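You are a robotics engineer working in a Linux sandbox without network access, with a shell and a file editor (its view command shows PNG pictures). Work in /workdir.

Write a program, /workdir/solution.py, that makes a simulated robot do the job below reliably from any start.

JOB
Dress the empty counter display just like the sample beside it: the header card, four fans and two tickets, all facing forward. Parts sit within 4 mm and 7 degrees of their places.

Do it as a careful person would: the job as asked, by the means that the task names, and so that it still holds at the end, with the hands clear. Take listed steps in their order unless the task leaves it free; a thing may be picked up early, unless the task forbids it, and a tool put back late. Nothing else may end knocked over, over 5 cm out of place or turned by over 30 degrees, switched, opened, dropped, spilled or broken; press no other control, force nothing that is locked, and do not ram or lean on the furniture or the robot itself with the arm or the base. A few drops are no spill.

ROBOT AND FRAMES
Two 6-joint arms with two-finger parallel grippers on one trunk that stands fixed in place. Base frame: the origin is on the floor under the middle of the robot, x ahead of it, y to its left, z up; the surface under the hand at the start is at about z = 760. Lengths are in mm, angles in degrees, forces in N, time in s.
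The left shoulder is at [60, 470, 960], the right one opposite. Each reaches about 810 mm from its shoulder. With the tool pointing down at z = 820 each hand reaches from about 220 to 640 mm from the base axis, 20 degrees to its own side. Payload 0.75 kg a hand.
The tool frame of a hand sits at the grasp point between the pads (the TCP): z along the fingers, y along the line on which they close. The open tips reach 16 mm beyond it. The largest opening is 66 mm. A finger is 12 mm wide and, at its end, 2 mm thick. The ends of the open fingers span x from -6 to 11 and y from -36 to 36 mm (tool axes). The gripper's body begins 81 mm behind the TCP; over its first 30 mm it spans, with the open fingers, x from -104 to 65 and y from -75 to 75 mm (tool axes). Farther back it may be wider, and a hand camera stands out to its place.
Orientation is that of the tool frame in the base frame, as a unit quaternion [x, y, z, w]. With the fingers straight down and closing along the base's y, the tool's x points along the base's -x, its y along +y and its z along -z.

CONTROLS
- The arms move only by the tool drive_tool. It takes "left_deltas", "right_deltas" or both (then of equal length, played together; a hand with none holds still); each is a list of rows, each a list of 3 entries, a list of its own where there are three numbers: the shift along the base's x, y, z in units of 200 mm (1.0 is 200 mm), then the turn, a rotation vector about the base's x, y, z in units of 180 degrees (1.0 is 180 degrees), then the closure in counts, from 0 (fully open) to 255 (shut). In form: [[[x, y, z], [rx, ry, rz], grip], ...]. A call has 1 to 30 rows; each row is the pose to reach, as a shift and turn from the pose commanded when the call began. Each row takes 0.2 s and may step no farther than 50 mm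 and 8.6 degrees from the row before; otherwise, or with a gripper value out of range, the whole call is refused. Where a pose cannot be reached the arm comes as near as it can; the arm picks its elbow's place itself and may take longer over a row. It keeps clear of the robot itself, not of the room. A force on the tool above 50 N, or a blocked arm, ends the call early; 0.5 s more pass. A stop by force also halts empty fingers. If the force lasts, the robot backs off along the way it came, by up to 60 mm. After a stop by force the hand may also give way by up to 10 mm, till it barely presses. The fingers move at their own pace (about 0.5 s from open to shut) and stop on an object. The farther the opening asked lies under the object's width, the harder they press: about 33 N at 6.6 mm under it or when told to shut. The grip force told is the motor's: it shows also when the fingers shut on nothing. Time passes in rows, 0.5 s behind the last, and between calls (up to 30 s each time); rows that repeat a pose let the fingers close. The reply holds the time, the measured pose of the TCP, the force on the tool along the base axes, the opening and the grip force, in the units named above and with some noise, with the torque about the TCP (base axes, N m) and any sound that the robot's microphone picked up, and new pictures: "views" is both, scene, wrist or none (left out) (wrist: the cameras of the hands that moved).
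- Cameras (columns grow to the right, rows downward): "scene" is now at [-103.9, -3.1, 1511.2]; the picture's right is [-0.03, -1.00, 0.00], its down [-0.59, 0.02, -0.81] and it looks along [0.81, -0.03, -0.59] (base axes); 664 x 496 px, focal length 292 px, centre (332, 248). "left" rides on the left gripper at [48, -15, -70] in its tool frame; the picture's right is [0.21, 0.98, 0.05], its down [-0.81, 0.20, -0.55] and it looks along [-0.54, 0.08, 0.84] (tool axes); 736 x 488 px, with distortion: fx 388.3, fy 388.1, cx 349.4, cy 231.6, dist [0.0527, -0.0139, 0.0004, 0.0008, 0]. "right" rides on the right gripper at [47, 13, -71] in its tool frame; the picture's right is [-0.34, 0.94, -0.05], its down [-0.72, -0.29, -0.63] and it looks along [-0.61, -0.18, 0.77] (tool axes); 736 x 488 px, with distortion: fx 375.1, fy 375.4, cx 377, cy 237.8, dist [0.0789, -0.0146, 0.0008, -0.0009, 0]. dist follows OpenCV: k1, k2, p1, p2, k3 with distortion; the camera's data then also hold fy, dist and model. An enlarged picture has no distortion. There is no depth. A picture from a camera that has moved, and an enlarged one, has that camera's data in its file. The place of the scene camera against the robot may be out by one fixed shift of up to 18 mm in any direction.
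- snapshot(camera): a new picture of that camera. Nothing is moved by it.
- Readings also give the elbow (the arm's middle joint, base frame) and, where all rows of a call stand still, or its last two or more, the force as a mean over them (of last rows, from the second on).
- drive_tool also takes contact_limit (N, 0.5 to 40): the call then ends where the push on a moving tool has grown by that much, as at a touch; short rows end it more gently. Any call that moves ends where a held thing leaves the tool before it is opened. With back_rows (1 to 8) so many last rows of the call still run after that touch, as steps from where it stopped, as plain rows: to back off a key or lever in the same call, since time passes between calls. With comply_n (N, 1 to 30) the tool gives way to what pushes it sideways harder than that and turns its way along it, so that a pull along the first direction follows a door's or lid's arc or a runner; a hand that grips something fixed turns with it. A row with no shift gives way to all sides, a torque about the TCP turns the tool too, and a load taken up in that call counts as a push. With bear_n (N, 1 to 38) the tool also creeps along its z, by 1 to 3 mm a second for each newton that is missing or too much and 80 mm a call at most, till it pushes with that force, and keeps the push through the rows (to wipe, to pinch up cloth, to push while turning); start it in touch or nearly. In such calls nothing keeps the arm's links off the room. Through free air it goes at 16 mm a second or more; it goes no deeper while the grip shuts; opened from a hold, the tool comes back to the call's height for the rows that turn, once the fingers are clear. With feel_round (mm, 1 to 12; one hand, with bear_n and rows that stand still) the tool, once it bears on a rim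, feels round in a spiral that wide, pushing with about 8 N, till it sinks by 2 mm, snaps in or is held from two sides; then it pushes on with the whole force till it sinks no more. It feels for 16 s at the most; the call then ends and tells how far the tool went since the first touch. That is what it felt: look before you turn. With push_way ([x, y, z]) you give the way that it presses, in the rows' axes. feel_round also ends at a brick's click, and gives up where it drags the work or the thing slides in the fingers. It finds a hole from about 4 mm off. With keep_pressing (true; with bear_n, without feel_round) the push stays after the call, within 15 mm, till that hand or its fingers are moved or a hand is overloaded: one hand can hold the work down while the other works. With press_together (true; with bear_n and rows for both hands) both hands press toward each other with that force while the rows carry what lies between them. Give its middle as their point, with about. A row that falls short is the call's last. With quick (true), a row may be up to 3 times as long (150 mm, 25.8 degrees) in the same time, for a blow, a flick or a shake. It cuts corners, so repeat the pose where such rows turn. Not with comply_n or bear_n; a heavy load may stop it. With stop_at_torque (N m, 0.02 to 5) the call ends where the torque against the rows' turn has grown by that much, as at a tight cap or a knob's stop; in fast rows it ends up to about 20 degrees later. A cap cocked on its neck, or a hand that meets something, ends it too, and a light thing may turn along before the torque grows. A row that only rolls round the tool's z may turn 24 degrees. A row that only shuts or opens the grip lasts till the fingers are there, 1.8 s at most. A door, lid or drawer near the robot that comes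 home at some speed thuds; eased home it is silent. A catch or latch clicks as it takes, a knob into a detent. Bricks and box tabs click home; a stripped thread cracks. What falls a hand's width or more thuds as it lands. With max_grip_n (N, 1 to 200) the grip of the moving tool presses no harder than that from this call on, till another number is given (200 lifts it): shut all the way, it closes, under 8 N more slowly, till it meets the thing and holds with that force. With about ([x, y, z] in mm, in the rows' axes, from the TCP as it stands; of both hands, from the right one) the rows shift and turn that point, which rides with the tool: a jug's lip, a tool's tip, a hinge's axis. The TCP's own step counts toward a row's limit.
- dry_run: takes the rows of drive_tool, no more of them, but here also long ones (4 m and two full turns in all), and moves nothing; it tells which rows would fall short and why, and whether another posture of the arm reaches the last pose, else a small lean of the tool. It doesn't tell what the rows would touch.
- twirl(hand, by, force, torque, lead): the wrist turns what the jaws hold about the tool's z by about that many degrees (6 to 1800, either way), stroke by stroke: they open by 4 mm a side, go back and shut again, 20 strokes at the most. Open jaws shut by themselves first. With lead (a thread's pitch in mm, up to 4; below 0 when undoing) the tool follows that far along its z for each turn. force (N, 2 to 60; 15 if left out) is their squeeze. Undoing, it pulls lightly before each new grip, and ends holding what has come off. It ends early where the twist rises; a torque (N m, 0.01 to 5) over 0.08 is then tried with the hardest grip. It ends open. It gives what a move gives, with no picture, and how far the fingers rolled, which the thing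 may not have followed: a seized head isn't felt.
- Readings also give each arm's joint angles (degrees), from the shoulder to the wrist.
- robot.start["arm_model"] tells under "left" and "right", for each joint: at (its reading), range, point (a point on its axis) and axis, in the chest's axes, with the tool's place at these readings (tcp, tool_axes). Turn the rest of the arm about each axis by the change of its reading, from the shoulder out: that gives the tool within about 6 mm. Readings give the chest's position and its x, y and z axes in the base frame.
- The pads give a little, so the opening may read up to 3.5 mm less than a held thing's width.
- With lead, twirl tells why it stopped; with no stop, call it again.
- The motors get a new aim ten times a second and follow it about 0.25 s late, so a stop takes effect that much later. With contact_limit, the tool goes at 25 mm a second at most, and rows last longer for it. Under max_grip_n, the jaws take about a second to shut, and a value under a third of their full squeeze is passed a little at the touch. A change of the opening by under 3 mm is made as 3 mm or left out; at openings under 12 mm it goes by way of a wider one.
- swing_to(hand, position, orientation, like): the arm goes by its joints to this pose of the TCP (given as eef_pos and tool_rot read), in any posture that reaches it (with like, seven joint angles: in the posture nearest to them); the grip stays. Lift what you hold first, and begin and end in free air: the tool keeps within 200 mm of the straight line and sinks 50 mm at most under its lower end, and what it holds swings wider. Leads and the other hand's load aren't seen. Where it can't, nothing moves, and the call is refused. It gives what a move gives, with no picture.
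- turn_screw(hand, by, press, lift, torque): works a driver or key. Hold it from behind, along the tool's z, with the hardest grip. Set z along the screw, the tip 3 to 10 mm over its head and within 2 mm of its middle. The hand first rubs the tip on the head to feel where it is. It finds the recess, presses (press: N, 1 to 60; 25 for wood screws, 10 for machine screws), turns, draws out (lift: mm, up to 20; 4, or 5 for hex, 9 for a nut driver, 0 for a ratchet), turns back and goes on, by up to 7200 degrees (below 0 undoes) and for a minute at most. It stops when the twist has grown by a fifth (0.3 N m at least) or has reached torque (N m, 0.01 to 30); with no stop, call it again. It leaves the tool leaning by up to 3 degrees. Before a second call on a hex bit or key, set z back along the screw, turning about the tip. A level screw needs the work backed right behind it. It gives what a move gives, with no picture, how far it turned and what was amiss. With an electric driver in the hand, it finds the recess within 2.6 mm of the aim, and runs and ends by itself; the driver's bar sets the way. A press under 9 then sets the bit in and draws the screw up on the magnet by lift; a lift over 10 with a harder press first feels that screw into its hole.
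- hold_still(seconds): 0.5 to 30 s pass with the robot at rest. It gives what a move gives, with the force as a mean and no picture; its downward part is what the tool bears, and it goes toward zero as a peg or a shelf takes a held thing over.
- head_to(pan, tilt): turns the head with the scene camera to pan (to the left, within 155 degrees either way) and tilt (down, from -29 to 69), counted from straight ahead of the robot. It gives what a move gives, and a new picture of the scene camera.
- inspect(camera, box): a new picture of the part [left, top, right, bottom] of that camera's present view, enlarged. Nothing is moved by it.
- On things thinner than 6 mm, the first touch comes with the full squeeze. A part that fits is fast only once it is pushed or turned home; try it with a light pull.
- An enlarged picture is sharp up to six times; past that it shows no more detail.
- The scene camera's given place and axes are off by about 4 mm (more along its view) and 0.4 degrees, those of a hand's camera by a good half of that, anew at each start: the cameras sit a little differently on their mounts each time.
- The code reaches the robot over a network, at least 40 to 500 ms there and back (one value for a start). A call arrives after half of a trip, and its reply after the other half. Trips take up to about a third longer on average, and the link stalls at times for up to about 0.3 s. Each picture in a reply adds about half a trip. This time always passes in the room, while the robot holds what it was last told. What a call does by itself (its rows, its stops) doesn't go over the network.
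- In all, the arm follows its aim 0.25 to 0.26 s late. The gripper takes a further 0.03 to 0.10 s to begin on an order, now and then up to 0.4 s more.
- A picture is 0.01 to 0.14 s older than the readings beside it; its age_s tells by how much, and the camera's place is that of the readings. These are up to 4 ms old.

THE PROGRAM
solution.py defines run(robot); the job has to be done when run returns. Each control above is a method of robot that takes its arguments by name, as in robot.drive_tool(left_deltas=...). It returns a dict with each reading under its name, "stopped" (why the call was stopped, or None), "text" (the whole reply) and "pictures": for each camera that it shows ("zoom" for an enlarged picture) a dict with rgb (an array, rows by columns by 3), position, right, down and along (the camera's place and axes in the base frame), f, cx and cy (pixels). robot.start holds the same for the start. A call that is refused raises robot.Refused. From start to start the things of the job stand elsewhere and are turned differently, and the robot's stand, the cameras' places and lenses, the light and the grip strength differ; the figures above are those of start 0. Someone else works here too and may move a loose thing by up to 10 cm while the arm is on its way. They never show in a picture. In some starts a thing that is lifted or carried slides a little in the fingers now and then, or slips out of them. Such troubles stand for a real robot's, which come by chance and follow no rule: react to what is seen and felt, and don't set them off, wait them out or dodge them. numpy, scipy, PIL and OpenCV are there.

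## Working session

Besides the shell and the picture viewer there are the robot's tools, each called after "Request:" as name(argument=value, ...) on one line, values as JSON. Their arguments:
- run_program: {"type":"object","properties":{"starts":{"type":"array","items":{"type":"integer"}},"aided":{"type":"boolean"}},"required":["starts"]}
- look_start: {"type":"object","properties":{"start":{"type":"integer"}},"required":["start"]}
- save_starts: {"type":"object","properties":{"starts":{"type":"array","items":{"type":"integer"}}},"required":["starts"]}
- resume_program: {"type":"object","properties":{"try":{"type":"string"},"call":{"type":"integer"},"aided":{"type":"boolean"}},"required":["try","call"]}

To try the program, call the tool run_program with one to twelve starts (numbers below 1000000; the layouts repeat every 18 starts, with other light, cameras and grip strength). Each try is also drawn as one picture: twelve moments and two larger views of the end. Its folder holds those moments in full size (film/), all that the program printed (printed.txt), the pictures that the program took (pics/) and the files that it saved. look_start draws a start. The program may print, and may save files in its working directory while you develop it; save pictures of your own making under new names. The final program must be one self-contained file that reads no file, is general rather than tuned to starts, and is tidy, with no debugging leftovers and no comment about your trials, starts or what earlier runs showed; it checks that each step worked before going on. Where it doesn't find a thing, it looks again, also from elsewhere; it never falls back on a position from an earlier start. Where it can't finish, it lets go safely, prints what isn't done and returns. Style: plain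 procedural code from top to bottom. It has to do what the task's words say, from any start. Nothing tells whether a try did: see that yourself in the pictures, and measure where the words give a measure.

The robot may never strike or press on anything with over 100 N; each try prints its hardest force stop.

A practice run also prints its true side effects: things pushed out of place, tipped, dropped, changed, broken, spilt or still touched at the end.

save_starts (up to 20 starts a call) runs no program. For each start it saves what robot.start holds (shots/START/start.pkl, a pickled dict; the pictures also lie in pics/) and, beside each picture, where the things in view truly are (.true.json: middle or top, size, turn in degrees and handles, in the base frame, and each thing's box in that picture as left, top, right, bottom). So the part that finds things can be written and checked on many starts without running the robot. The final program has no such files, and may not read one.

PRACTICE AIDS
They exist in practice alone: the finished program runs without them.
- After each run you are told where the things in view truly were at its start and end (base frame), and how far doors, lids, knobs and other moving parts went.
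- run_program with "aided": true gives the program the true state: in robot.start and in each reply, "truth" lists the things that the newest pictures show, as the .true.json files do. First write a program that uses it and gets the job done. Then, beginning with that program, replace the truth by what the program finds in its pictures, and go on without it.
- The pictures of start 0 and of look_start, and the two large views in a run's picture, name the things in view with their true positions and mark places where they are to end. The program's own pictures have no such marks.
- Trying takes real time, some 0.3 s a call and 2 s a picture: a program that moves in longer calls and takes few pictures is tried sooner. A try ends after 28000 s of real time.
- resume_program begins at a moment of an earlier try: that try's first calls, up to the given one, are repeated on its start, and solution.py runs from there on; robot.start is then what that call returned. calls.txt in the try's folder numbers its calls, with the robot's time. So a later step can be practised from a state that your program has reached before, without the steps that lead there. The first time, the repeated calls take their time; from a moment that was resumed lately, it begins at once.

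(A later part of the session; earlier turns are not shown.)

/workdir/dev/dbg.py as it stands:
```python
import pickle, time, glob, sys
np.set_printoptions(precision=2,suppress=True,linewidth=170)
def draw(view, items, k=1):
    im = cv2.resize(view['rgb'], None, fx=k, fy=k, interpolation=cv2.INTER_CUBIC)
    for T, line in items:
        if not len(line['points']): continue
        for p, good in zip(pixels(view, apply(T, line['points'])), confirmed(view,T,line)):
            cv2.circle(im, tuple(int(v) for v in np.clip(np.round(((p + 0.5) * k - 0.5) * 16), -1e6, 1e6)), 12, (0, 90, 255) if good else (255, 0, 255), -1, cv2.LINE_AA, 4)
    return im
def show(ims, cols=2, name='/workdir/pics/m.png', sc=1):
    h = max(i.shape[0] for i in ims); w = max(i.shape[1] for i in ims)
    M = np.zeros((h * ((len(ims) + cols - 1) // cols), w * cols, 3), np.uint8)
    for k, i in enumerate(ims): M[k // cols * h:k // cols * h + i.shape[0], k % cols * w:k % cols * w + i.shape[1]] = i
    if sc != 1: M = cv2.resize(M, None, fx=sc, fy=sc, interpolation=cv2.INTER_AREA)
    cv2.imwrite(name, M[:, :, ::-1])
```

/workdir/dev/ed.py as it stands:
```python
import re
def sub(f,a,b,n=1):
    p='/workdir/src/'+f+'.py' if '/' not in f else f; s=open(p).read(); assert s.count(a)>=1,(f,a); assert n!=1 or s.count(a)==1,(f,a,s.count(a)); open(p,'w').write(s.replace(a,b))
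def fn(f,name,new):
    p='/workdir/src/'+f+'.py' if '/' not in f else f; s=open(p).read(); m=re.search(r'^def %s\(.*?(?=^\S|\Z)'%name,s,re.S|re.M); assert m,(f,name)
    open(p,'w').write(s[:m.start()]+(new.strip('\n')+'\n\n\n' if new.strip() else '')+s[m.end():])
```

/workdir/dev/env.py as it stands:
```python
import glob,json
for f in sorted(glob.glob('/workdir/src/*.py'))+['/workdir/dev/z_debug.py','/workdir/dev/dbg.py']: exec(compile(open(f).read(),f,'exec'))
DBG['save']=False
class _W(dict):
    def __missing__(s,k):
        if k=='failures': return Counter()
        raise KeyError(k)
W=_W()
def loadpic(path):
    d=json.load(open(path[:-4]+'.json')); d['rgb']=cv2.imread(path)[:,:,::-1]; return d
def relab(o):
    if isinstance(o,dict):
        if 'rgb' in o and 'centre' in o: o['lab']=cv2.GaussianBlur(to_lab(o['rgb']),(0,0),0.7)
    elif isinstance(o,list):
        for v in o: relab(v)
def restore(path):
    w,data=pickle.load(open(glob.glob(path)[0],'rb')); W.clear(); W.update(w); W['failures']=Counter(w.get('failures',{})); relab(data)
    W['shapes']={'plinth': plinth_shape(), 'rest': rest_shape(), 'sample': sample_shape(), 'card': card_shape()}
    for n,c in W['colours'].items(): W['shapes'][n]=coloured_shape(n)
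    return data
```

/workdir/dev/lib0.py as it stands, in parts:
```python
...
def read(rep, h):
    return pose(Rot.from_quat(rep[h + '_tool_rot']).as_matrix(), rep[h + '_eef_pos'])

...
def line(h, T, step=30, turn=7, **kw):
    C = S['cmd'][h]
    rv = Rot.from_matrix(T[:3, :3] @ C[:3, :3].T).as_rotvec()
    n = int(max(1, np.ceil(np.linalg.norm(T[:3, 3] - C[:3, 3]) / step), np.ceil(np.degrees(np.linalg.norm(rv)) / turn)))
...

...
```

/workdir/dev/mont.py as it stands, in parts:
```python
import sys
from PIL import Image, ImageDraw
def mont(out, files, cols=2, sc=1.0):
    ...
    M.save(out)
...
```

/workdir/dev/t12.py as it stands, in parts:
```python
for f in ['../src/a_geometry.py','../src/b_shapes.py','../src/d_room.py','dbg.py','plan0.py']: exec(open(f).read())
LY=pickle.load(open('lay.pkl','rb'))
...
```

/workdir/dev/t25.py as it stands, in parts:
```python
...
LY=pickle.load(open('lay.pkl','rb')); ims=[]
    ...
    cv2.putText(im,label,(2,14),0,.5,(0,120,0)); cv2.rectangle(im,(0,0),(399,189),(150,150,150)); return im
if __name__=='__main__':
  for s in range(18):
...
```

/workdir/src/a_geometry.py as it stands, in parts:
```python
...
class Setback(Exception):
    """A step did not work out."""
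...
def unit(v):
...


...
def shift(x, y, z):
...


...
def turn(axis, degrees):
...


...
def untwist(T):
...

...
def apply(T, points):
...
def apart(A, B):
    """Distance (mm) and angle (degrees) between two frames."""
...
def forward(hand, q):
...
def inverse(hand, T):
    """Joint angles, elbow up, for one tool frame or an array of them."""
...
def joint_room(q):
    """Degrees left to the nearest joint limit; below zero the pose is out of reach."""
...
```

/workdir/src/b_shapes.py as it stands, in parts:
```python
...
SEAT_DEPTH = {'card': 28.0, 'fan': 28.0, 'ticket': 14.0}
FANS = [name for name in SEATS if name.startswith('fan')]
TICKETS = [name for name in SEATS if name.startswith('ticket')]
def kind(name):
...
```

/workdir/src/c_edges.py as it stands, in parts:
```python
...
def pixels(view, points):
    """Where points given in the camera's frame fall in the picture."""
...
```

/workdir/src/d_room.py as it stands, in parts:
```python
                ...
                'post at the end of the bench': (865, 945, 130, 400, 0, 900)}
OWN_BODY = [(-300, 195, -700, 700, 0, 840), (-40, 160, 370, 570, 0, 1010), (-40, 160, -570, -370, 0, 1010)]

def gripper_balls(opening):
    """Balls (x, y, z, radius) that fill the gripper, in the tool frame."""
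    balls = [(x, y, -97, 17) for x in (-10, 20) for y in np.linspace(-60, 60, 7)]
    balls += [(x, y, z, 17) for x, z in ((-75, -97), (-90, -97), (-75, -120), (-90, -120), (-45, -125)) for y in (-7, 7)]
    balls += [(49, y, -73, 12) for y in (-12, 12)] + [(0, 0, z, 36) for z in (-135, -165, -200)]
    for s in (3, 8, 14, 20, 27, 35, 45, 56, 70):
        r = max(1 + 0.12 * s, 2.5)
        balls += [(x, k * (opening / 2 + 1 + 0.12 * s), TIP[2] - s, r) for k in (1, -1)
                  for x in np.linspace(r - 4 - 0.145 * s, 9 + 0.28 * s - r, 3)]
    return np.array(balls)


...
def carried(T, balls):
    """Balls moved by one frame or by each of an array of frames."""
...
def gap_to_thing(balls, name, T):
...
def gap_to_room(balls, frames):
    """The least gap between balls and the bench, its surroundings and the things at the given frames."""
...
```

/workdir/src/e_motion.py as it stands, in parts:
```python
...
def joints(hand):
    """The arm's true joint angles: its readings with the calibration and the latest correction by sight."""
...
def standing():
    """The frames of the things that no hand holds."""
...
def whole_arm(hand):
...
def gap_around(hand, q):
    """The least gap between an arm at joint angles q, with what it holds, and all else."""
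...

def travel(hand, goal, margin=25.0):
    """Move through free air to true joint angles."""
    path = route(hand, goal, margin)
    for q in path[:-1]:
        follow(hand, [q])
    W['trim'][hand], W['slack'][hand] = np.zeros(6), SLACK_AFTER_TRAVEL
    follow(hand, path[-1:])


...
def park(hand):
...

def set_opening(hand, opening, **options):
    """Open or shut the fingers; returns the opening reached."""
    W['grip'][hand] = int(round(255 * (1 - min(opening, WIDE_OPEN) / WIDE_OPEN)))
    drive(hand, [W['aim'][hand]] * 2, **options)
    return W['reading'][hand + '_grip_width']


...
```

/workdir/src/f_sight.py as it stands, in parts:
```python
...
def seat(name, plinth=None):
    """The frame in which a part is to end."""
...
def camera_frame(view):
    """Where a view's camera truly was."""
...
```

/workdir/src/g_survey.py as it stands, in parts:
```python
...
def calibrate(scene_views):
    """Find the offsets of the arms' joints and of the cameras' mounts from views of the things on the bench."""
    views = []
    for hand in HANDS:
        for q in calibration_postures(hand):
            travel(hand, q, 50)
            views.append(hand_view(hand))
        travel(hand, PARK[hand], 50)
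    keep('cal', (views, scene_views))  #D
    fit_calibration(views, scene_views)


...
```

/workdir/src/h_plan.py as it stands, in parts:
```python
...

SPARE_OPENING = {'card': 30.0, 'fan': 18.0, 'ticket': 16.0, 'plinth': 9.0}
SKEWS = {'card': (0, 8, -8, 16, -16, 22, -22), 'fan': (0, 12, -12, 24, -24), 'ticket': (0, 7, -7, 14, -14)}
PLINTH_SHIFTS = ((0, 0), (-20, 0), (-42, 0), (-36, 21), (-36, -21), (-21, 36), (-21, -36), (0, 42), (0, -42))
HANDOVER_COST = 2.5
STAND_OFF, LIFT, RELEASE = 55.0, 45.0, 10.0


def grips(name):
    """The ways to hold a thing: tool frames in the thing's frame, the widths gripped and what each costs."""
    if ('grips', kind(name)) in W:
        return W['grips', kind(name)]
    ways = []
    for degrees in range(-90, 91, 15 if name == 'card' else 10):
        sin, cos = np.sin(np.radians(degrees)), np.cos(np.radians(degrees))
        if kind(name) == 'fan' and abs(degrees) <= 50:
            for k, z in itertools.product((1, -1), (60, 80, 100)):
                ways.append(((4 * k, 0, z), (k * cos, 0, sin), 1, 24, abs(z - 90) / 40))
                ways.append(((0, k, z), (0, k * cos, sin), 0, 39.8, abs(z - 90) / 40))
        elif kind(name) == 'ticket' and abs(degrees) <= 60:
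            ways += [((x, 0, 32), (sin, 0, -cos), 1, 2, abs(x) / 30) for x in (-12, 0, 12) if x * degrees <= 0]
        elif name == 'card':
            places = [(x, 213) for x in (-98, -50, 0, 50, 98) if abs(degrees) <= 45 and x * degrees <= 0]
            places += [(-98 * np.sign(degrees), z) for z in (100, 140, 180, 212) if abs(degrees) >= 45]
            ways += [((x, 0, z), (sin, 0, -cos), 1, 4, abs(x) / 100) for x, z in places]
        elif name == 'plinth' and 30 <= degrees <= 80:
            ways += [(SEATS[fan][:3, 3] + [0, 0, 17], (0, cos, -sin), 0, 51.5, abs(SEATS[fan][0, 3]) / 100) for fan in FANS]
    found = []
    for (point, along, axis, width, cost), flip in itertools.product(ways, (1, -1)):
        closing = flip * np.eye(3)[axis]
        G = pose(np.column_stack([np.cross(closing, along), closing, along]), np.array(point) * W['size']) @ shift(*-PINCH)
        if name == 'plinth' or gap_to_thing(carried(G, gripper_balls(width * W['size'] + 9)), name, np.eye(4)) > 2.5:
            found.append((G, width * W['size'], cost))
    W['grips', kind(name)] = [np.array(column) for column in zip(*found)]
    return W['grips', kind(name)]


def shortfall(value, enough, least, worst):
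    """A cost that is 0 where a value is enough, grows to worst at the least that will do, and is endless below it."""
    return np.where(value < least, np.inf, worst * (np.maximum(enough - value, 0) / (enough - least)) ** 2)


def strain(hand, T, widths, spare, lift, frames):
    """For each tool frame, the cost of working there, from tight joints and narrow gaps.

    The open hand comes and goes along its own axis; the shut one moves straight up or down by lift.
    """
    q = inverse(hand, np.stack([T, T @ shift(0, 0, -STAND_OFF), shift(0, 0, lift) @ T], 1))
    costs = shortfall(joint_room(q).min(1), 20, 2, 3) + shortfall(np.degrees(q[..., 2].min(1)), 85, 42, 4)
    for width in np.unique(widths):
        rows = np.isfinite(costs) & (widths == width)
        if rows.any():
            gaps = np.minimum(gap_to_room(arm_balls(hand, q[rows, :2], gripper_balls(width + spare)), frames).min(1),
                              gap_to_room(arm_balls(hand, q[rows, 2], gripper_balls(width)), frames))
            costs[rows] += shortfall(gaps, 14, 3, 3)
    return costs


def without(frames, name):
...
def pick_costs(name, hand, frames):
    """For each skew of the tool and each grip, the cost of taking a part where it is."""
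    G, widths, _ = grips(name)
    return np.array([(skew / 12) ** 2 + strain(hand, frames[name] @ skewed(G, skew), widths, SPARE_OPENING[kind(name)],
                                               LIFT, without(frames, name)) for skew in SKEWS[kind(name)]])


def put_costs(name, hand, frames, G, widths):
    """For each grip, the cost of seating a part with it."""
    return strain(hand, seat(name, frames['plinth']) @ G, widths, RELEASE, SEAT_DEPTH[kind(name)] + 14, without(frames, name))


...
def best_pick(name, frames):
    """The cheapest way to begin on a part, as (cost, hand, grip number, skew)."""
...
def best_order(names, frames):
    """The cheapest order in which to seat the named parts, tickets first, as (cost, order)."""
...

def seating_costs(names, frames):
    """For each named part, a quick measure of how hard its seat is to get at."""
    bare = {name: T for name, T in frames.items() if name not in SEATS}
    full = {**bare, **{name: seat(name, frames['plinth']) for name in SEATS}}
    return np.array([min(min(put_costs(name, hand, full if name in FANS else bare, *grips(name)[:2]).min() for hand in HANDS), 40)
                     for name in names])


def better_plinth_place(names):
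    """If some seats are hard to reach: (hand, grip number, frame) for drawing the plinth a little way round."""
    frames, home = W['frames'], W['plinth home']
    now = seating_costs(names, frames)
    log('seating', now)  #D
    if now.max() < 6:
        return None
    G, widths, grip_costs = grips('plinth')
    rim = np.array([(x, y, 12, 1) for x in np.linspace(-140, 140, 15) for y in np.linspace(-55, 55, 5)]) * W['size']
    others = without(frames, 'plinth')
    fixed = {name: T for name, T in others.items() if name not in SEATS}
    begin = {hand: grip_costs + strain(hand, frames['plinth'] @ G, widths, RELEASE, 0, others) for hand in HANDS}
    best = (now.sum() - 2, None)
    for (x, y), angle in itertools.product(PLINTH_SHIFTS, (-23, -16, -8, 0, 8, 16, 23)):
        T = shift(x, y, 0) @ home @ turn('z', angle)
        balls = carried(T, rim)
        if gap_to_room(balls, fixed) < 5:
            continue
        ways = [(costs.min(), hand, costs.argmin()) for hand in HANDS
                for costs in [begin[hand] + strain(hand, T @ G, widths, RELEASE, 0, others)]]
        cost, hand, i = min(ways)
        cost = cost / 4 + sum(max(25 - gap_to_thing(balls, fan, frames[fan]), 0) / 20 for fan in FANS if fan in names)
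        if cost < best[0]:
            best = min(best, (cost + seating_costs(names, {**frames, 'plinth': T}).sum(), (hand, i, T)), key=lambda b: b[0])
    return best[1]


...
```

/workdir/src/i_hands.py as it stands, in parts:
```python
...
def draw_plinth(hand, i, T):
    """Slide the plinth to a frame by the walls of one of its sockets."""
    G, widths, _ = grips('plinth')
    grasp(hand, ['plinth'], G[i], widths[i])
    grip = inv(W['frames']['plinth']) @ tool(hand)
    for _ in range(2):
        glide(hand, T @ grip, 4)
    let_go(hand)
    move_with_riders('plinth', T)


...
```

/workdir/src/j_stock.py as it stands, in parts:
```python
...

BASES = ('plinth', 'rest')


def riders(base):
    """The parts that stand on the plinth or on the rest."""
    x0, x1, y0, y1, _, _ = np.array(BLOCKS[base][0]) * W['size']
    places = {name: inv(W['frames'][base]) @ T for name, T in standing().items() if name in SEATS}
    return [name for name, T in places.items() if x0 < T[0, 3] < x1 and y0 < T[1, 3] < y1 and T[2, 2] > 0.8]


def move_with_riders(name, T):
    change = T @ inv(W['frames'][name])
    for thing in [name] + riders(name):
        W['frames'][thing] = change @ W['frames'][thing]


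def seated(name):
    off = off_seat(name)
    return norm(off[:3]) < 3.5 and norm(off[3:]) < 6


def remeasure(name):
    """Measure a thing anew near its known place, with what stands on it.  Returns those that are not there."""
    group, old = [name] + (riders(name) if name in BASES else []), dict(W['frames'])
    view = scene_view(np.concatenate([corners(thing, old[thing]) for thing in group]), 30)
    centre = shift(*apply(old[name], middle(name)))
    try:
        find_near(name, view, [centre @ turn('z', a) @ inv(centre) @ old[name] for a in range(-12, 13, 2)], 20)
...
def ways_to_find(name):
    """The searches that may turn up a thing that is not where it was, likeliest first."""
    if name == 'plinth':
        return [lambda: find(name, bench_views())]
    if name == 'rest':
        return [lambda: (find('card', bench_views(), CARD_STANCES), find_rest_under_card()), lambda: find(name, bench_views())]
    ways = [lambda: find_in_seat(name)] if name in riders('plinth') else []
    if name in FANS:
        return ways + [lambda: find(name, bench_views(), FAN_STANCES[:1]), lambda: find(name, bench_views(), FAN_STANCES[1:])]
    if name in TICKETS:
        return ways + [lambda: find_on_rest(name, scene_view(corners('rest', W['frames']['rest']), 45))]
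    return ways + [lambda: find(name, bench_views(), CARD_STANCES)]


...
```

View /workdir/pics/m.png

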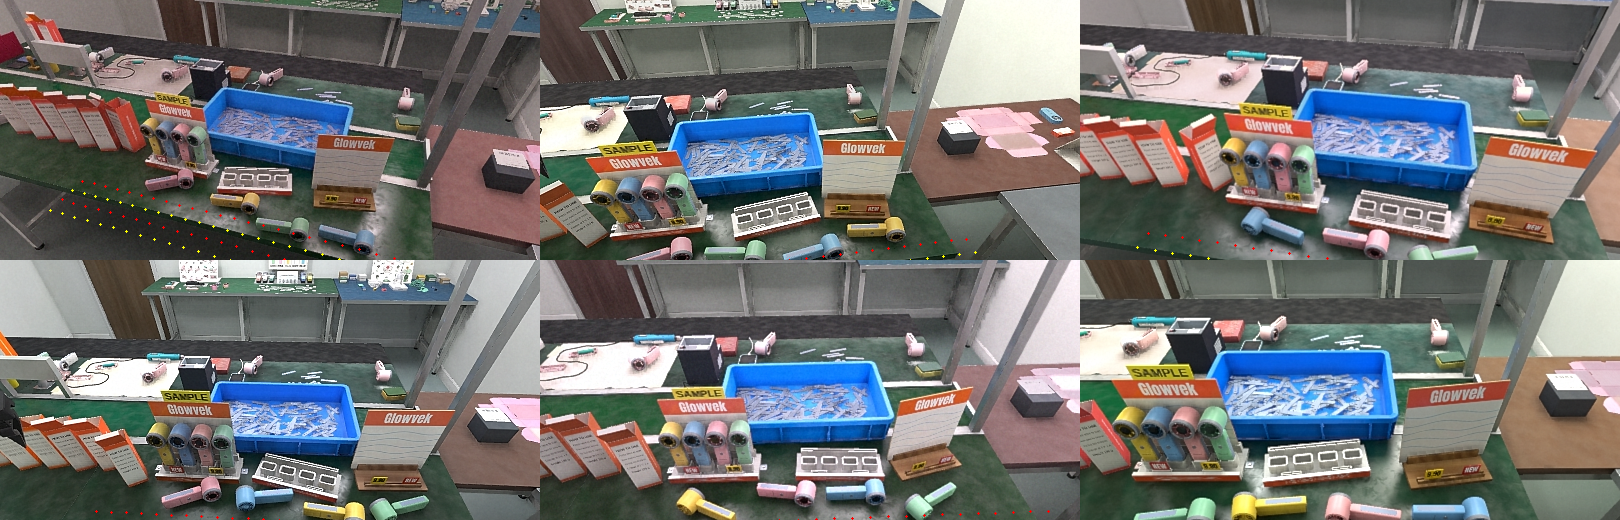

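```bash
cd /workdir && cp -r src dev/src_019 && python3 - <<'E'
exec(open('/workdir/dev/ed.py').read())
# ---- room
sub('d_room',"for y in np.linspace(-60, 60, 7)]","for y in np.linspace(-58, 58, 7)]")
sub('d_room',"""        r = max(1 + 0.12 * s, 2.5)
        balls += [(x, k * (opening / 2 + 1 + 0.12 * s), TIP[2] - s, r) for k in (1, -1)""","""        half = min(1 + 0.16 * s, 10)
        r = max(half, 2.5)
        balls += [(x, k * (opening / 2 + half), TIP[2] - s, r) for k in (1, -1)""")
sub('d_room',"OWN_BODY =","BENCH_EDGE = -255.0\nOWN_BODY =")
# ---- motion
fn('e_motion','route','''
def route(hand, goal, margin, care):
    """Joint angles through which the arm gets to a goal, or None.

    It keeps a margin from all else, except near both ends; with less care than 1 it makes do with less.
    """
    start = joints(hand)
    ends = np.array([start, goal])
    end_gaps, end_tools = gap_around(hand, ends), forward(hand, ends)

    def clear(q):
        away = norm(forward(hand, q)[:, None, :3, 3] - end_tools[:, :3, 3], axis=2)
        return gap_around(hand, q) >= np.minimum((end_gaps - 7 + care * (4 + 0.15 * away)).min(1), care * margin + 4)

    random = np.random.default_rng(int(100 * care))
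    nodes = [inverse(hand, shift(*-aside * unit(T[:2, 3] - SHOULDER[hand][:2]), up) @ T @ shift(0, 0, -back)) for T in end_tools
             for up, back, aside in itertools.product((0, 60, 130, 220), (0, 50, 120), (0, 50)) if up or back or aside]
    nodes += [PARK[hand]] + [start + t * (goal - start) + np.radians(random.normal([0, -20, 0, 0, 0, 0], [20, 20, 20, 30, 20, 30]))
                             for t in random.random(90)]
    nodes = np.array(nodes)
    nodes = np.concatenate([ends, nodes[(joint_room(nodes) > 0) & clear(nodes)]])
    lengths = norm((nodes[:, None] - nodes) * [1, 1, 1, 0.6, 0.6, 0.5], axis=2) + 0.3
    checked = np.zeros(lengths.shape, bool)
    for _ in range(500):
        after = dijkstra(lengths, indices=1, return_predecessors=True)[1]
        if after[0] < 0:
            break
        chain = [0]
        while chain[-1] != 1:
            chain.append(after[chain[-1]])
        for i, j in zip(chain, chain[1:]):
            if not checked[i, j] and not clear(np.linspace(nodes[i], nodes[j], int(lengths[i, j] * 30))).all():
                lengths[i, j] = lengths[j, i] = 0
                break
            checked[i, j] = True
        else:
            return nodes[chain[1:]]
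    return None
''')
sub('e_motion',"""def travel(hand, goal, margin=25.0):
    \"\"\"Move through free air to true joint angles.\"\"\"
    path = route(hand, goal, margin)
""","""def travel(hand, goal, margin=22.0):
    \"\"\"Move through free air to true joint angles.\"\"\"
    for care in (1, 0.5, 0.2):
        path = route(hand, goal, margin, care)
        if path is not None:
            break
        log('no route', hand, care)  #D
    else:
        raise Setback(f'the {hand} arm finds no free way')
""")
sub('e_motion',"""def set_opening(""","""def park_both():
    for hand in sorted(HANDS, key=lambda hand: -gap_to_room(whole_arm(hand), standing())):
        park(hand)


def set_opening(""")
sub('j_stock',"""    for hand in HANDS:
        park(hand)
""","    park_both()\n")
# ---- plan
sub('h_plan',"""SPARE_OPENING = {'card': 30.0, 'fan': 18.0, 'ticket': 16.0, 'plinth': 9.0}
SKEWS = {'card': (0, 8, -8, 16, -16, 22, -22), 'fan': (0, 12, -12, 24, -24), 'ticket': (0, 7, -7, 14, -14)}
PLINTH_SHIFTS = ((0, 0), (-20, 0), (-42, 0), (-36, 21), (-36, -21), (-21, 36), (-21, -36), (0, 42), (0, -42))
HANDOVER_COST = 2.5
STAND_OFF, LIFT, RELEASE = 55.0, 45.0, 10.0
""","""SPARE_OPENING = {'card': 30.0, 'fan': 18.0, 'ticket': 16.0, 'plinth': 8.0, 'rest': 14.0}
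RELEASE = {'card': 11.0, 'fan': 10.0, 'ticket': 12.0, 'plinth': 5.0, 'rest': 10.0}
SKEWS = {'card': (0,), 'fan': (0, 12, -12, 24, -24), 'ticket': (0, 2, 3.5, 5)}
BASE_SHIFTS = [(0, 0)] + [(-d * np.cos(a), d * np.sin(a)) for d, n in ((22, 3), (43, 7)) for a in np.linspace(-1.5, 1.5, n)]
BASE_TURNS = (0, 6, -6, 12, -12, 18, -18, 24, -24)
HANDOVER_COST = 2.5
STAND_OFF, LIFT = 55.0, 45.0
""")
sub('h_plan',"""            ways += [(SEATS[fan][:3, 3] + [0, 0, 17], (0, cos, -sin), 0, 51.5, abs(SEATS[fan][0, 3]) / 100) for fan in FANS]
""","""            ways += [(SEATS[fan][:3, 3] + [0, -2, 22], (0, cos, -sin), 0, 51.5, abs(SEATS[fan][0, 3]) / 100) for fan in FANS]
        elif name == 'rest' and abs(degrees) <= 50:
            ways += [((x, -38.3, 19), (sin, 0, -cos), 1, 13.4, abs(x) / 80) for x in (-80, 0, 80)]
""")
sub('h_plan',"""        if name == 'plinth' or gap_to""","""        if name == 'rest':
            G = shift(*G[:3, 3]) @ turn('x', 3) @ shift(*-G[:3, 3]) @ G
        if name in BASES or gap_to""")
fn('h_plan','shortfall','''
def shortfall(value, enough, least, weight):
    """A cost that is 0 where a value is enough, and grows without end toward the least that will do."""
    lack = np.clip((enough - value) / (enough - least), 0, 0.999)
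    return np.where(value < least, np.inf, 0.5 * weight * lack ** 2 / np.sqrt(1 - lack))
''')
sub('h_plan',"shortfall(joint_room(q).min(1), 20, 2, 3) + shortfall(np.degrees(q[..., 2].min(1)), 85, 42, 4)","shortfall(joint_room(q).min(1), 20, 0, 3) + shortfall(np.degrees(q[..., 2].min(1)), 85, 36, 5)")
sub('h_plan',"shortfall(gaps, 14, 3, 3)","shortfall(gaps, 14, 0, 3.5)")
fn('h_plan','skewed','''
def skewed(name, G, degrees):
    """A grip that is out of true.  The shutting pads roll a fan round, and lean a ticket away from the card."""
    if name in FANS:
        return G @ shift(*PINCH) @ turn('x', degrees) @ shift(*-PINCH)
    return shift(0, 0, 6) @ turn('x', degrees) @ shift(0, 0, -6) @ G
''')
sub('h_plan',"""    return np.array([(skew / 12) ** 2 + strain(hand, frames[name] @ skewed(G, skew), widths, SPARE_OPENING[kind(name)],
                                               LIFT, without(frames, name)) for skew in SKEWS[kind(name)]])""","""    return np.array([strain(hand, frames[name] @ skewed(name, G, skew), widths, SPARE_OPENING[kind(name)], LIFT, without(frames, name))
                     + (skew / (12 if name in FANS else 4)) ** 2 for skew in SKEWS[kind(name)]])""")
sub('h_plan',"@ G, widths, RELEASE, SEAT_DEPTH","@ G, widths, RELEASE[kind(name)], SEAT_DEPTH")
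fn('h_plan','seating_costs','''
def riders(base):
    """The parts that stand on the plinth or on the rest."""
    x0, x1, y0, y1, _, _ = np.array(BLOCKS[base][0]) * W['size']
    places = {name: inv(W['frames'][base]) @ T for name, T in standing().items() if name in SEATS}
    return [name for name, T in places.items() if x0 < T[0, 3] < x1 and y0 < T[1, 3] < y1 and T[2, 2] > 0.8]


def with_base_at(base, T):
    """The frames of all things after the plinth or the rest has moved, with what stands on it."""
    change = T @ inv(W['frames'][base])
    return {**W['frames'], **{name: change @ W['frames'][name] for name in [base] + riders(base)}}


def access_costs(base, names, frames):
    """For each named part, a quick measure of how hard it is to take from the rest, or to seat on the plinth."""
    if base == 'rest':
        costs = [[pick_costs(name, hand, frames).min() for hand in HANDS] for name in names]
    else:
        bare = {name: T for name, T in frames.items() if name not in SEATS}
        full = {**bare, **{name: seat(name, frames['plinth']) for name in SEATS}}
        costs = [[put_costs(name, hand, full if name in FANS else bare, *grips(name)[:2]).min() for hand in HANDS] for name in names]
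    return np.array([min(*pair, 40) for pair in costs])
''')
fn('h_plan','better_plinth_place','''
def better_place(base, names):
    """If parts are hard to get at on a base: (base, hand, grip number, frame) for drawing it a little way round."""
    frames, names = W['frames'], [name for name in names if base == 'plinth' or name in riders(base)]
    now = access_costs(base, names, frames)
    log('access', base, now)  #D
    if not (now > 6).any():
        return None
    G, widths, grip_costs = grips(base)
    x0, x1, y0, y1, _, top = BLOCKS[base][0]
    rim = np.array([(x, y, top, 1) for x in np.linspace(x0, x1, 15) for y in np.linspace(y0, y1, 5)]) * W['size']

    def holding(hand, frames):
        return strain(hand, frames[base] @ G, widths, RELEASE[base], 0, without(frames, base))

    begin = {hand: grip_costs + holding(hand, frames) for hand in HANDS}
    best = (now.sum() - 1, None)
    for (x, y), angle in itertools.product(BASE_SHIFTS, BASE_TURNS):
        T = shift(x, y, 0) @ W['home'][base] @ turn('z', angle)
        balls, then = carried(T, rim), with_base_at(base, T)
        if sum(apart(T, frames[base])) < 10 or gap_to_room(balls, {name: then[name] for name in ('sample', *BASES) if name != base}) < 5:
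            continue
        cost, hand, i = min((costs.min(), hand, costs.argmin()) for hand in HANDS for costs in [begin[hand] + holding(hand, then)])
        cost = cost / 4 + sum(max(25 - gap_to_thing(balls, fan, then[fan]), 0) / 20 for fan in FANS if fan in then and fan not in riders(base))
        if cost < best[0]:
            best = min(best, (cost + access_costs(base, names, then).sum(), (base, hand, i, T)), key=lambda b: b[0])
    return best[1]
''')
fn('j_stock','riders',''); fn('j_stock','move_with_riders','')
sub('j_stock',"BASES = ('plinth', 'rest')\n\n\n","\n")
sub('b_shapes',"FANS = [","BASES = ('plinth', 'rest')\nFANS = [")
E
cd dev; export OMP_NUM_THREADS=1 OPENBLAS_NUM_THREADS=1; cat > t27.py <<'E'
exec(open('t25.py').read().split("if __name__")[0])
for s in map(int,sys.argv[1:]):
    W.clear(); W.update(LY[s]); W['home']=dict(W['frames']); W['held']=dict.fromkeys(HANDS); W['reading']={'clock':0}; t=time.time()
    log=lambda *a:None
    o=''
    for base in BASES:
        names=[n for n in SEATS if base=='plinth' or n in riders(base)]
        r=better_place(base,list(SEATS)); o+=str(access_costs(base,names,W['frames']).round(1))
        if r: o+=' %s %s %s'%(r[1],(r[3]-W['home'][base])[:2,3].round(),untwist(inv(W['home'][base])@r[3])[5].round()); W['frames']=with_base_at(base,r[3]); o+=str(access_costs(base,names,W['frames']).round(1))
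    t=time.time()-t; c,order=best_order(list(SEATS),W['frames']); fr=dict(W['frames']); o+='\n    '
    for n in order: b=best_pick(n,fr); o+=' %s:%.1f/%g'%(n[0]+n[-1],b[0],b[3]); fr[n]=seat(n)
    print(s,re.sub(' +',' ',o),round(t),flush=True)
E
sed -i '1s/^/import re\n/' t27.py; (python3 t27.py 0 1 2 3 4 5 6 7 8 > /tmp/a.txt 2>&1 & python3 t27.py 9 10 11 12 13 14 15 16 17 > /tmp/b.txt 2>&1; wait); cat /tmp/a.txt /tmp/b.txt
```

```text
0 [40. 1.5 1.5 2.8 40. 4.4 40. ] left [-38. 21.] 6.0[1.1 0.1 1.1 2.1 5.5 1.8 3.2][6.3 0.2 2.8] right [-38. -21.] -12.0[0. 0. 2.3]
 t2:10.3/5 t1:6.0/0 f4:10.1/0 f3:3.5/-12 cd:5.4/0 f1:9.1/-24 f2:5.2/0 8
1 [0. 0.2 0.8 0.8 1.9 1.1 1.2][1.2 0.1 1.6]
 t2:3.7/2 t1:5.0/0 f4:0.3/0 f3:0.2/0 f2:3.8/0 cd:4.8/0 f1:5.1/0 0
2 [0. 0.9 1.6 0.8 0. 1.5 1.3][0. 0. 1.2]
 t1:2.5/2 t2:2.5/3.5 f1:3.1/0 f2:3.5/0 f3:3.5/0 cd:1.0/0 f4:6.0/0 0
3 [0. 0.2 0.2 0.4 0. 1.1 0.8][1.2 0. 0.3]
 t1:1.7/2 t2:1.2/2 f1:3.5/0 f2:3.5/0 f3:3.5/0 cd:2.2/0 f4:6.1/0 0
4 [2. 0.8 2.8 1.3 0.6 1.8 1.9][40. 1.7 1.9] right [ -2. -22.] 24.0[0.2 1.6 0.4]
 t1:20.2/3.5 t2:5.6/5 f1:6.3/0 f3:3.3/0 f2:6.3/0 cd:8.9/0 f4:6.9/0 4
5 [0.4 1.3 0.8 1.5 4.2 1.4 1.7][6.3 1.8 4.5] right [-38. 21.] 0.0[0.6 0.6 0.7]
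 t2:3.5/2 t1:6.3/2 f4:0.8/0 f2:3.7/-12 cd:10.0/0 f1:7.5/0 f3:5.3/0 5
6 [0. 0.6 0.4 0.4 1.3 0.9 1.1][2.3 0.1 0.7]
 t1:4.6/0 t2:5.6/2 f4:0.2/0 f3:0.2/0 cd:12.9/0 f1:6.2/0 f2:4.2/0 0
7 [40. 2.1 1.5 1.1 1.4 3.4 6. ] left [-38. 21.] 18.0[0.2 0.4 1. 1. 2.4 1.4 1.6][0. 0. 1.4]
 t2:7.4/3.5 t1:inf/0 f4:5.5/0 f3:4.4/-12 f2:0.3/0 cd:4.3/0 f1:0.7/0 4
8 [40. 1. 0.2 0.2 0.7 0.9 1.2] left [-23. -36.] 12.0[0.2 0.2 0.2 0.7 1.1 0.8 1. ][40. 0.7 1.8] right [ -3. -43.] -18.0[0.3 0. 0.5]
 t1:4.3/0 t2:5.0/2 f4:3.8/0 f3:5.2/0 f2:1.8/-12 cd:4.9/0 f1:7.3/0 7
9 [40. 1.2 12.6 1. 0.2 11.8 2.2] right [-43. 0.] 12.0[0.4 0. 0.7 0.2 0.3 1. 2.5][40. 0.6 0.7] right [0. 0.] -24.0[0.1 0.3 0.5]
 t1:4.9/2 t2:3.2/2 cd:4.9/0 f2:6.5/0 f4:6.2/0 f3:4.1/0 f1:8.4/24 6
10 [0.1 1.5 0.7 0.6 0.7 1. 1.2][0.5 0. 1. ]
 t2:3.7/0 t1:4.7/0 f4:0.3/0 f3:2.2/0 f2:0.9/0 cd:5.2/0 f1:8.5/0 0
11 [0.1 0.7 1.8 1.8 0. 1.7 1.6][ 0. 0. 40.] right [-23. -36.] 24.0[0.8 0. 2.1]
 t1:5.5/0 t2:inf/0 f4:3.1/0 f3:3.3/0 f2:1.4/0 cd:6.4/0 f1:4.8/0 5
12 [0. 1. 0.9 1.8 0. 2.4 1.4][0. 0. 1.2]
 t1:3.7/2 t2:2.9/3.5 cd:1.0/0 f1:3.4/0 f3:4.3/0 f2:5.5/0 f4:3.5/0 0
13 [0.9 0.7 2. 1.7 0.1 3. 1.3][2.9 0. 0.7]
 t1:7.3/0 t2:3.3/2 cd:10.6/0 f1:6.3/0 f3:6.7/0 f2:8.3/0 f4:3.9/0 0
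14 [ 1.6 40. 7.9 2.1 1.4 40. 6.9] left [-43. 0.] 12.0[2.9 1.8 1.4 1. 1.5 3.9 4.5][40. 0.6 1.9] right [-38. -21.] -18.0[0. 0. 1.5]
 t1:7.6/0 t2:9.5/5 cd:3.9/0 f2:6.3/0 f1:9.9/12 f4:3.3/0 f3:8.5/-12 9
15 [2. 0.8 0.3 0.3 0.6 1. 1.3][1.4 0. 0.4]
 t1:4.4/0 t2:3.4/2 f3:1.1/0 cd:10.3/0 f1:3.0/0 f2:6.5/0 f4:4.1/0 0
16 [0.5 1.3 2. 1.1 1.4 1.5 2.5][1.5 0. 1.3]
 t2:7.2/3.5 t1:6.3/2 cd:6.0/0 f2:4.5/0 f4:3.5/0 f1:7.6/0 f3:7.4/0 0
17 [1.2 1.6 1.6 0.7 0.5 1. 1.1][0. 0. 0.7]
 t1:4.6/0 t2:5.7/2 f4:0.3/0 f2:1.0/0 cd:5.1/0 f1:7.8/0 f3:5.1/0 0
```

```bash
cd /workdir/dev && ls ../runs | grep -E "start11$"; python3 - <<'E'
exec(open('t25.py').read().split("if __name__")[0])
for s in range(18):
    fr=LY[s]['frames']; print(s,untwist(inv(fr['rest'])@fr['card']),end=' ')
import json
for s in (11,):
    d=json.load(open(glob.glob('/workdir/shots/%d/pics/*scene*.true.json'%s)[0])); print([t for t in d['things'] if t['name'] in('header card','card rest')])
E
ls ../runs/*start11/pics | head -20
```

```text
006_start11
011_start11
0 [-0.27 37.36  9.25  0.    0.    0.  ] 1 [ 0.95 40.4   9.93  0.    0.    0.  ] 2 [ 0.04 39.53  9.71  0.    0.    0.  ] 3 [ 0.84 43.34 10.61  0.    0.    0.  ] 4 [ 0.27 38.75  9.5   0.    0.    0.  ] 5 [-0.53 38.63  9.5   0.    0.    0.  ] 6 [ 0.12 41.45 10.29  0.    0.    0.  ] 7 [-0.6  39.51  9.64  0.    0.    0.  ] 8 [-0.03 43.43 10.68  0.    0.    0.  ] 9 [ 0.   42.69 10.61  0.    0.    0.  ] 10 [ 0.34 41.24 10.11  0.    0.    0.  ] 11 [ 0.45 24.45  9.46  0.    0.    2.  ] 12 [ 0.17 39.49  9.75  0.    0.   -0.  ] 13 [-1.08 41.26 10.04  0.    0.    0.  ] 14 [-0.38 38.69  9.57  0.    0.   -0.  ] 15 [-0.07 42.11 10.5   0.    0.    0.  ] 16 [ 0.13 39.39  9.54  0.    0.    0.  ] 17 [-1.09 41.58 10.14  0.    0.   -0.  ] [{'name': 'header card', 'centre': [546.0, -289.0, 874.0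], 'size': [227.0, 4.0, 222.0], 'yaw': -100.0, 'tilt': 2, 'foot_top_z': [763.0, 985.0], 'box': [368, 219, 452, 278]}, {'name': 'card rest', 'centre': [522.0, -284.0, 769.0], 'size': [208.0, 104.0, 32.0], 'yaw': -102.0, 'tilt': 0, 'foot_top_z': [753.0, 786.0], 'box': [370, 273, 435, 297]}]
../runs/006_start11/pics:
000_left.json
000_left.png
000_right.json
000_right.png
000_scene.json
000_scene.png
006_scene.json
006_scene.png
007_zoom.json
007_zoom.png
009_left.json
009_left.png
012_left.json
012_left.png
015_left.json
015_left.png
018_left.json
018_left.png
020_left.json
```

Request:
save_starts(starts=[29,47,65])

```text
shots/29: start.pkl, pics/000_scene.true.json, pics/000_right.true.json, pics/000_left.true.json
shots/47: start.pkl, pics/000_scene.true.json, pics/000_right.true.json, pics/000_left.true.json
shots/65: start.pkl, pics/000_scene.true.json, pics/000_right.true.json, pics/000_left.true.json
```

```bash
cd /workdir/dev && python3 - <<'E'
import json,glob
for s in (11,29,47,65):
    d=json.load(open(glob.glob('/workdir/shots/%d/pics/*scene*.true.json'%s)[0])); print(s,[(t['centre'],t['yaw'],t['tilt']) for t in d['things'] if t['name'] in('header card','card rest')])
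E
ls ../runs/011_start11/pics | grep zoom.png | head; ls ../runs/011_start11 | head -30
```

```text
11 [([546.0, -289.0, 874.0], -100.0, 2), ([522.0, -284.0, 769.0], -102.0, 0)]
29 [([546.0, -289.0, 874.0], -100.0, 3), ([522.0, -284.0, 769.0], -102.0, 0)]
47 [([547.0, -289.0, 874.0], -100.0, 3), ([522.0, -284.0, 769.0], -102.0, 0)]
65 [([546.0, -289.0, 874.0], -100.0, 3), ([522.0, -284.0, 769.0], -102.0, 0)]
008_zoom.png
009_zoom.png
010_zoom.png
calls.txt
film
film.png
log.pkl
pics
printed.txt
solution.py
```

```bash
cd /workdir && python3 dev/mont.py 2 1 runs/011_start11/pics/008_zoom.png runs/011_start11/pics/010_zoom.png runs/011_start11/pics/000_right.png shots/29/pics/000_right.png
```

```text
(no output)
```

View /workdir/pics/m.png

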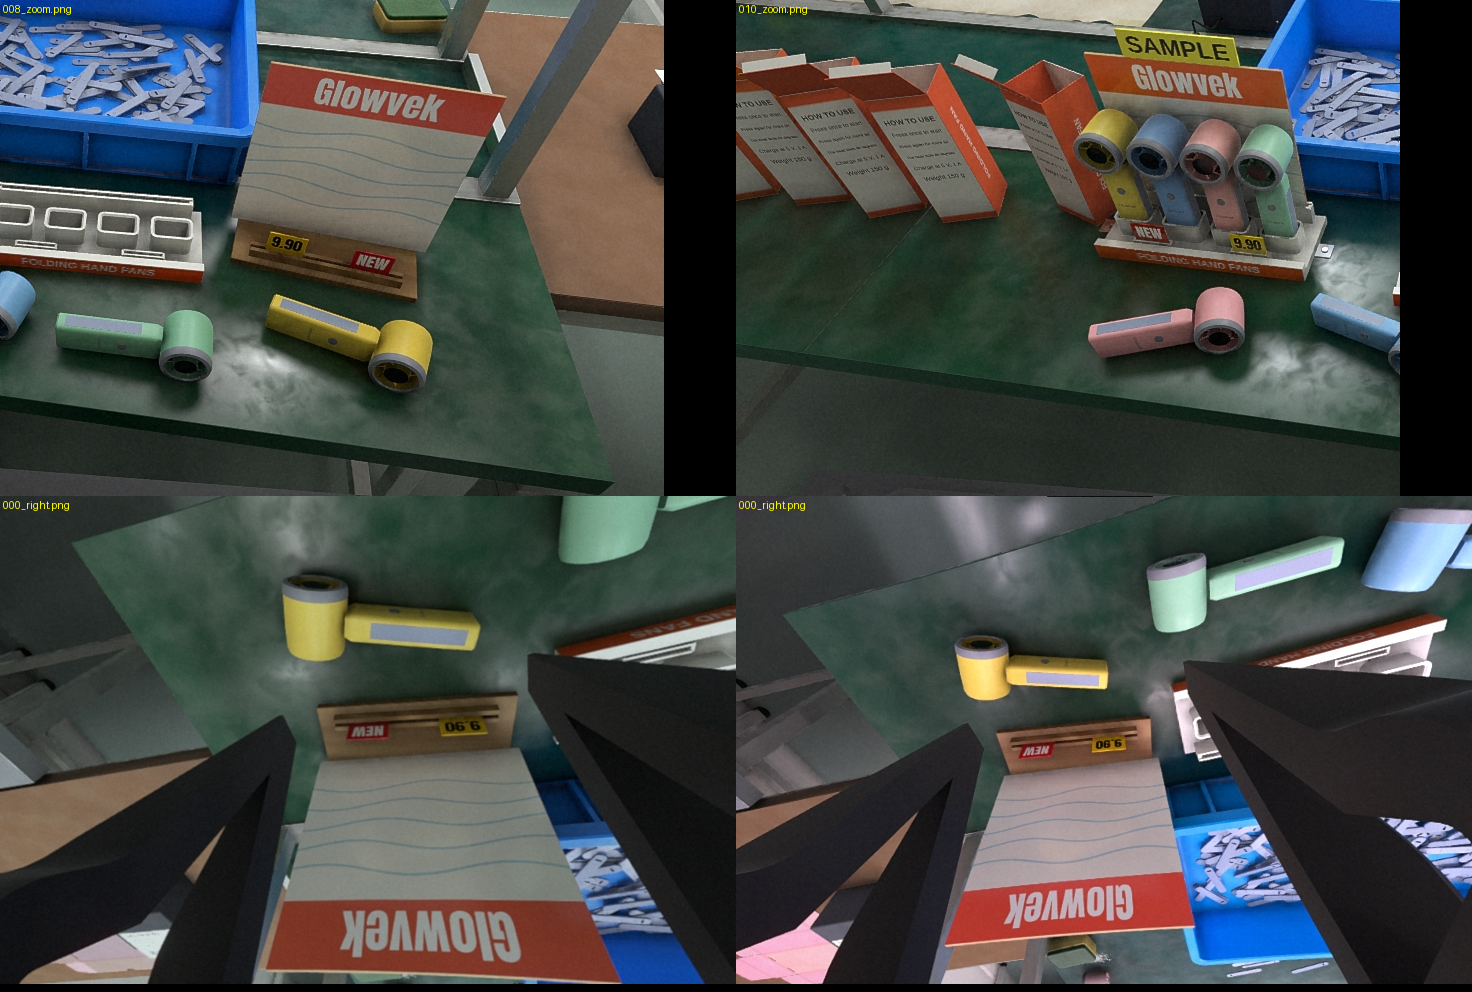

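```bash
cd /workdir/dev && export OMP_NUM_THREADS=1; cat > t33.py <<'E'
exec(open('env.py').read())
ims=[]
for r in (0,1,2,3,4,6):
    restore('../runs/019_start%d/k017_stock.pkl'%r); v=W['wide view']; k=2; im=cv2.resize(v['rgb'],None,fx=k,fy=k,interpolation=cv2.INTER_CUBIC); T=inv(camera_frame(v))@W['frames']['sample']
    for b in SURROUNDINGS.values():
        c=box(*b); p=(pixels(v,apply(T,c))*k+.5).astype(int)
        for i in range(8):
            for j in range(i):
                if (c[i]!=c[j]).sum()==1: cv2.line(im,tuple(map(int,p[i])),tuple(map(int,p[j])),(255,255,0),1)
    u=(pixels(v,apply(T,[350,100,60]))*k).astype(int); ims.append(im[max(u[1]-150,0):u[1]+130,max(u[0]-400,0):u[0]+360])
show(ims,2)
E
python3 t33.py
```

```text
(no output)
```

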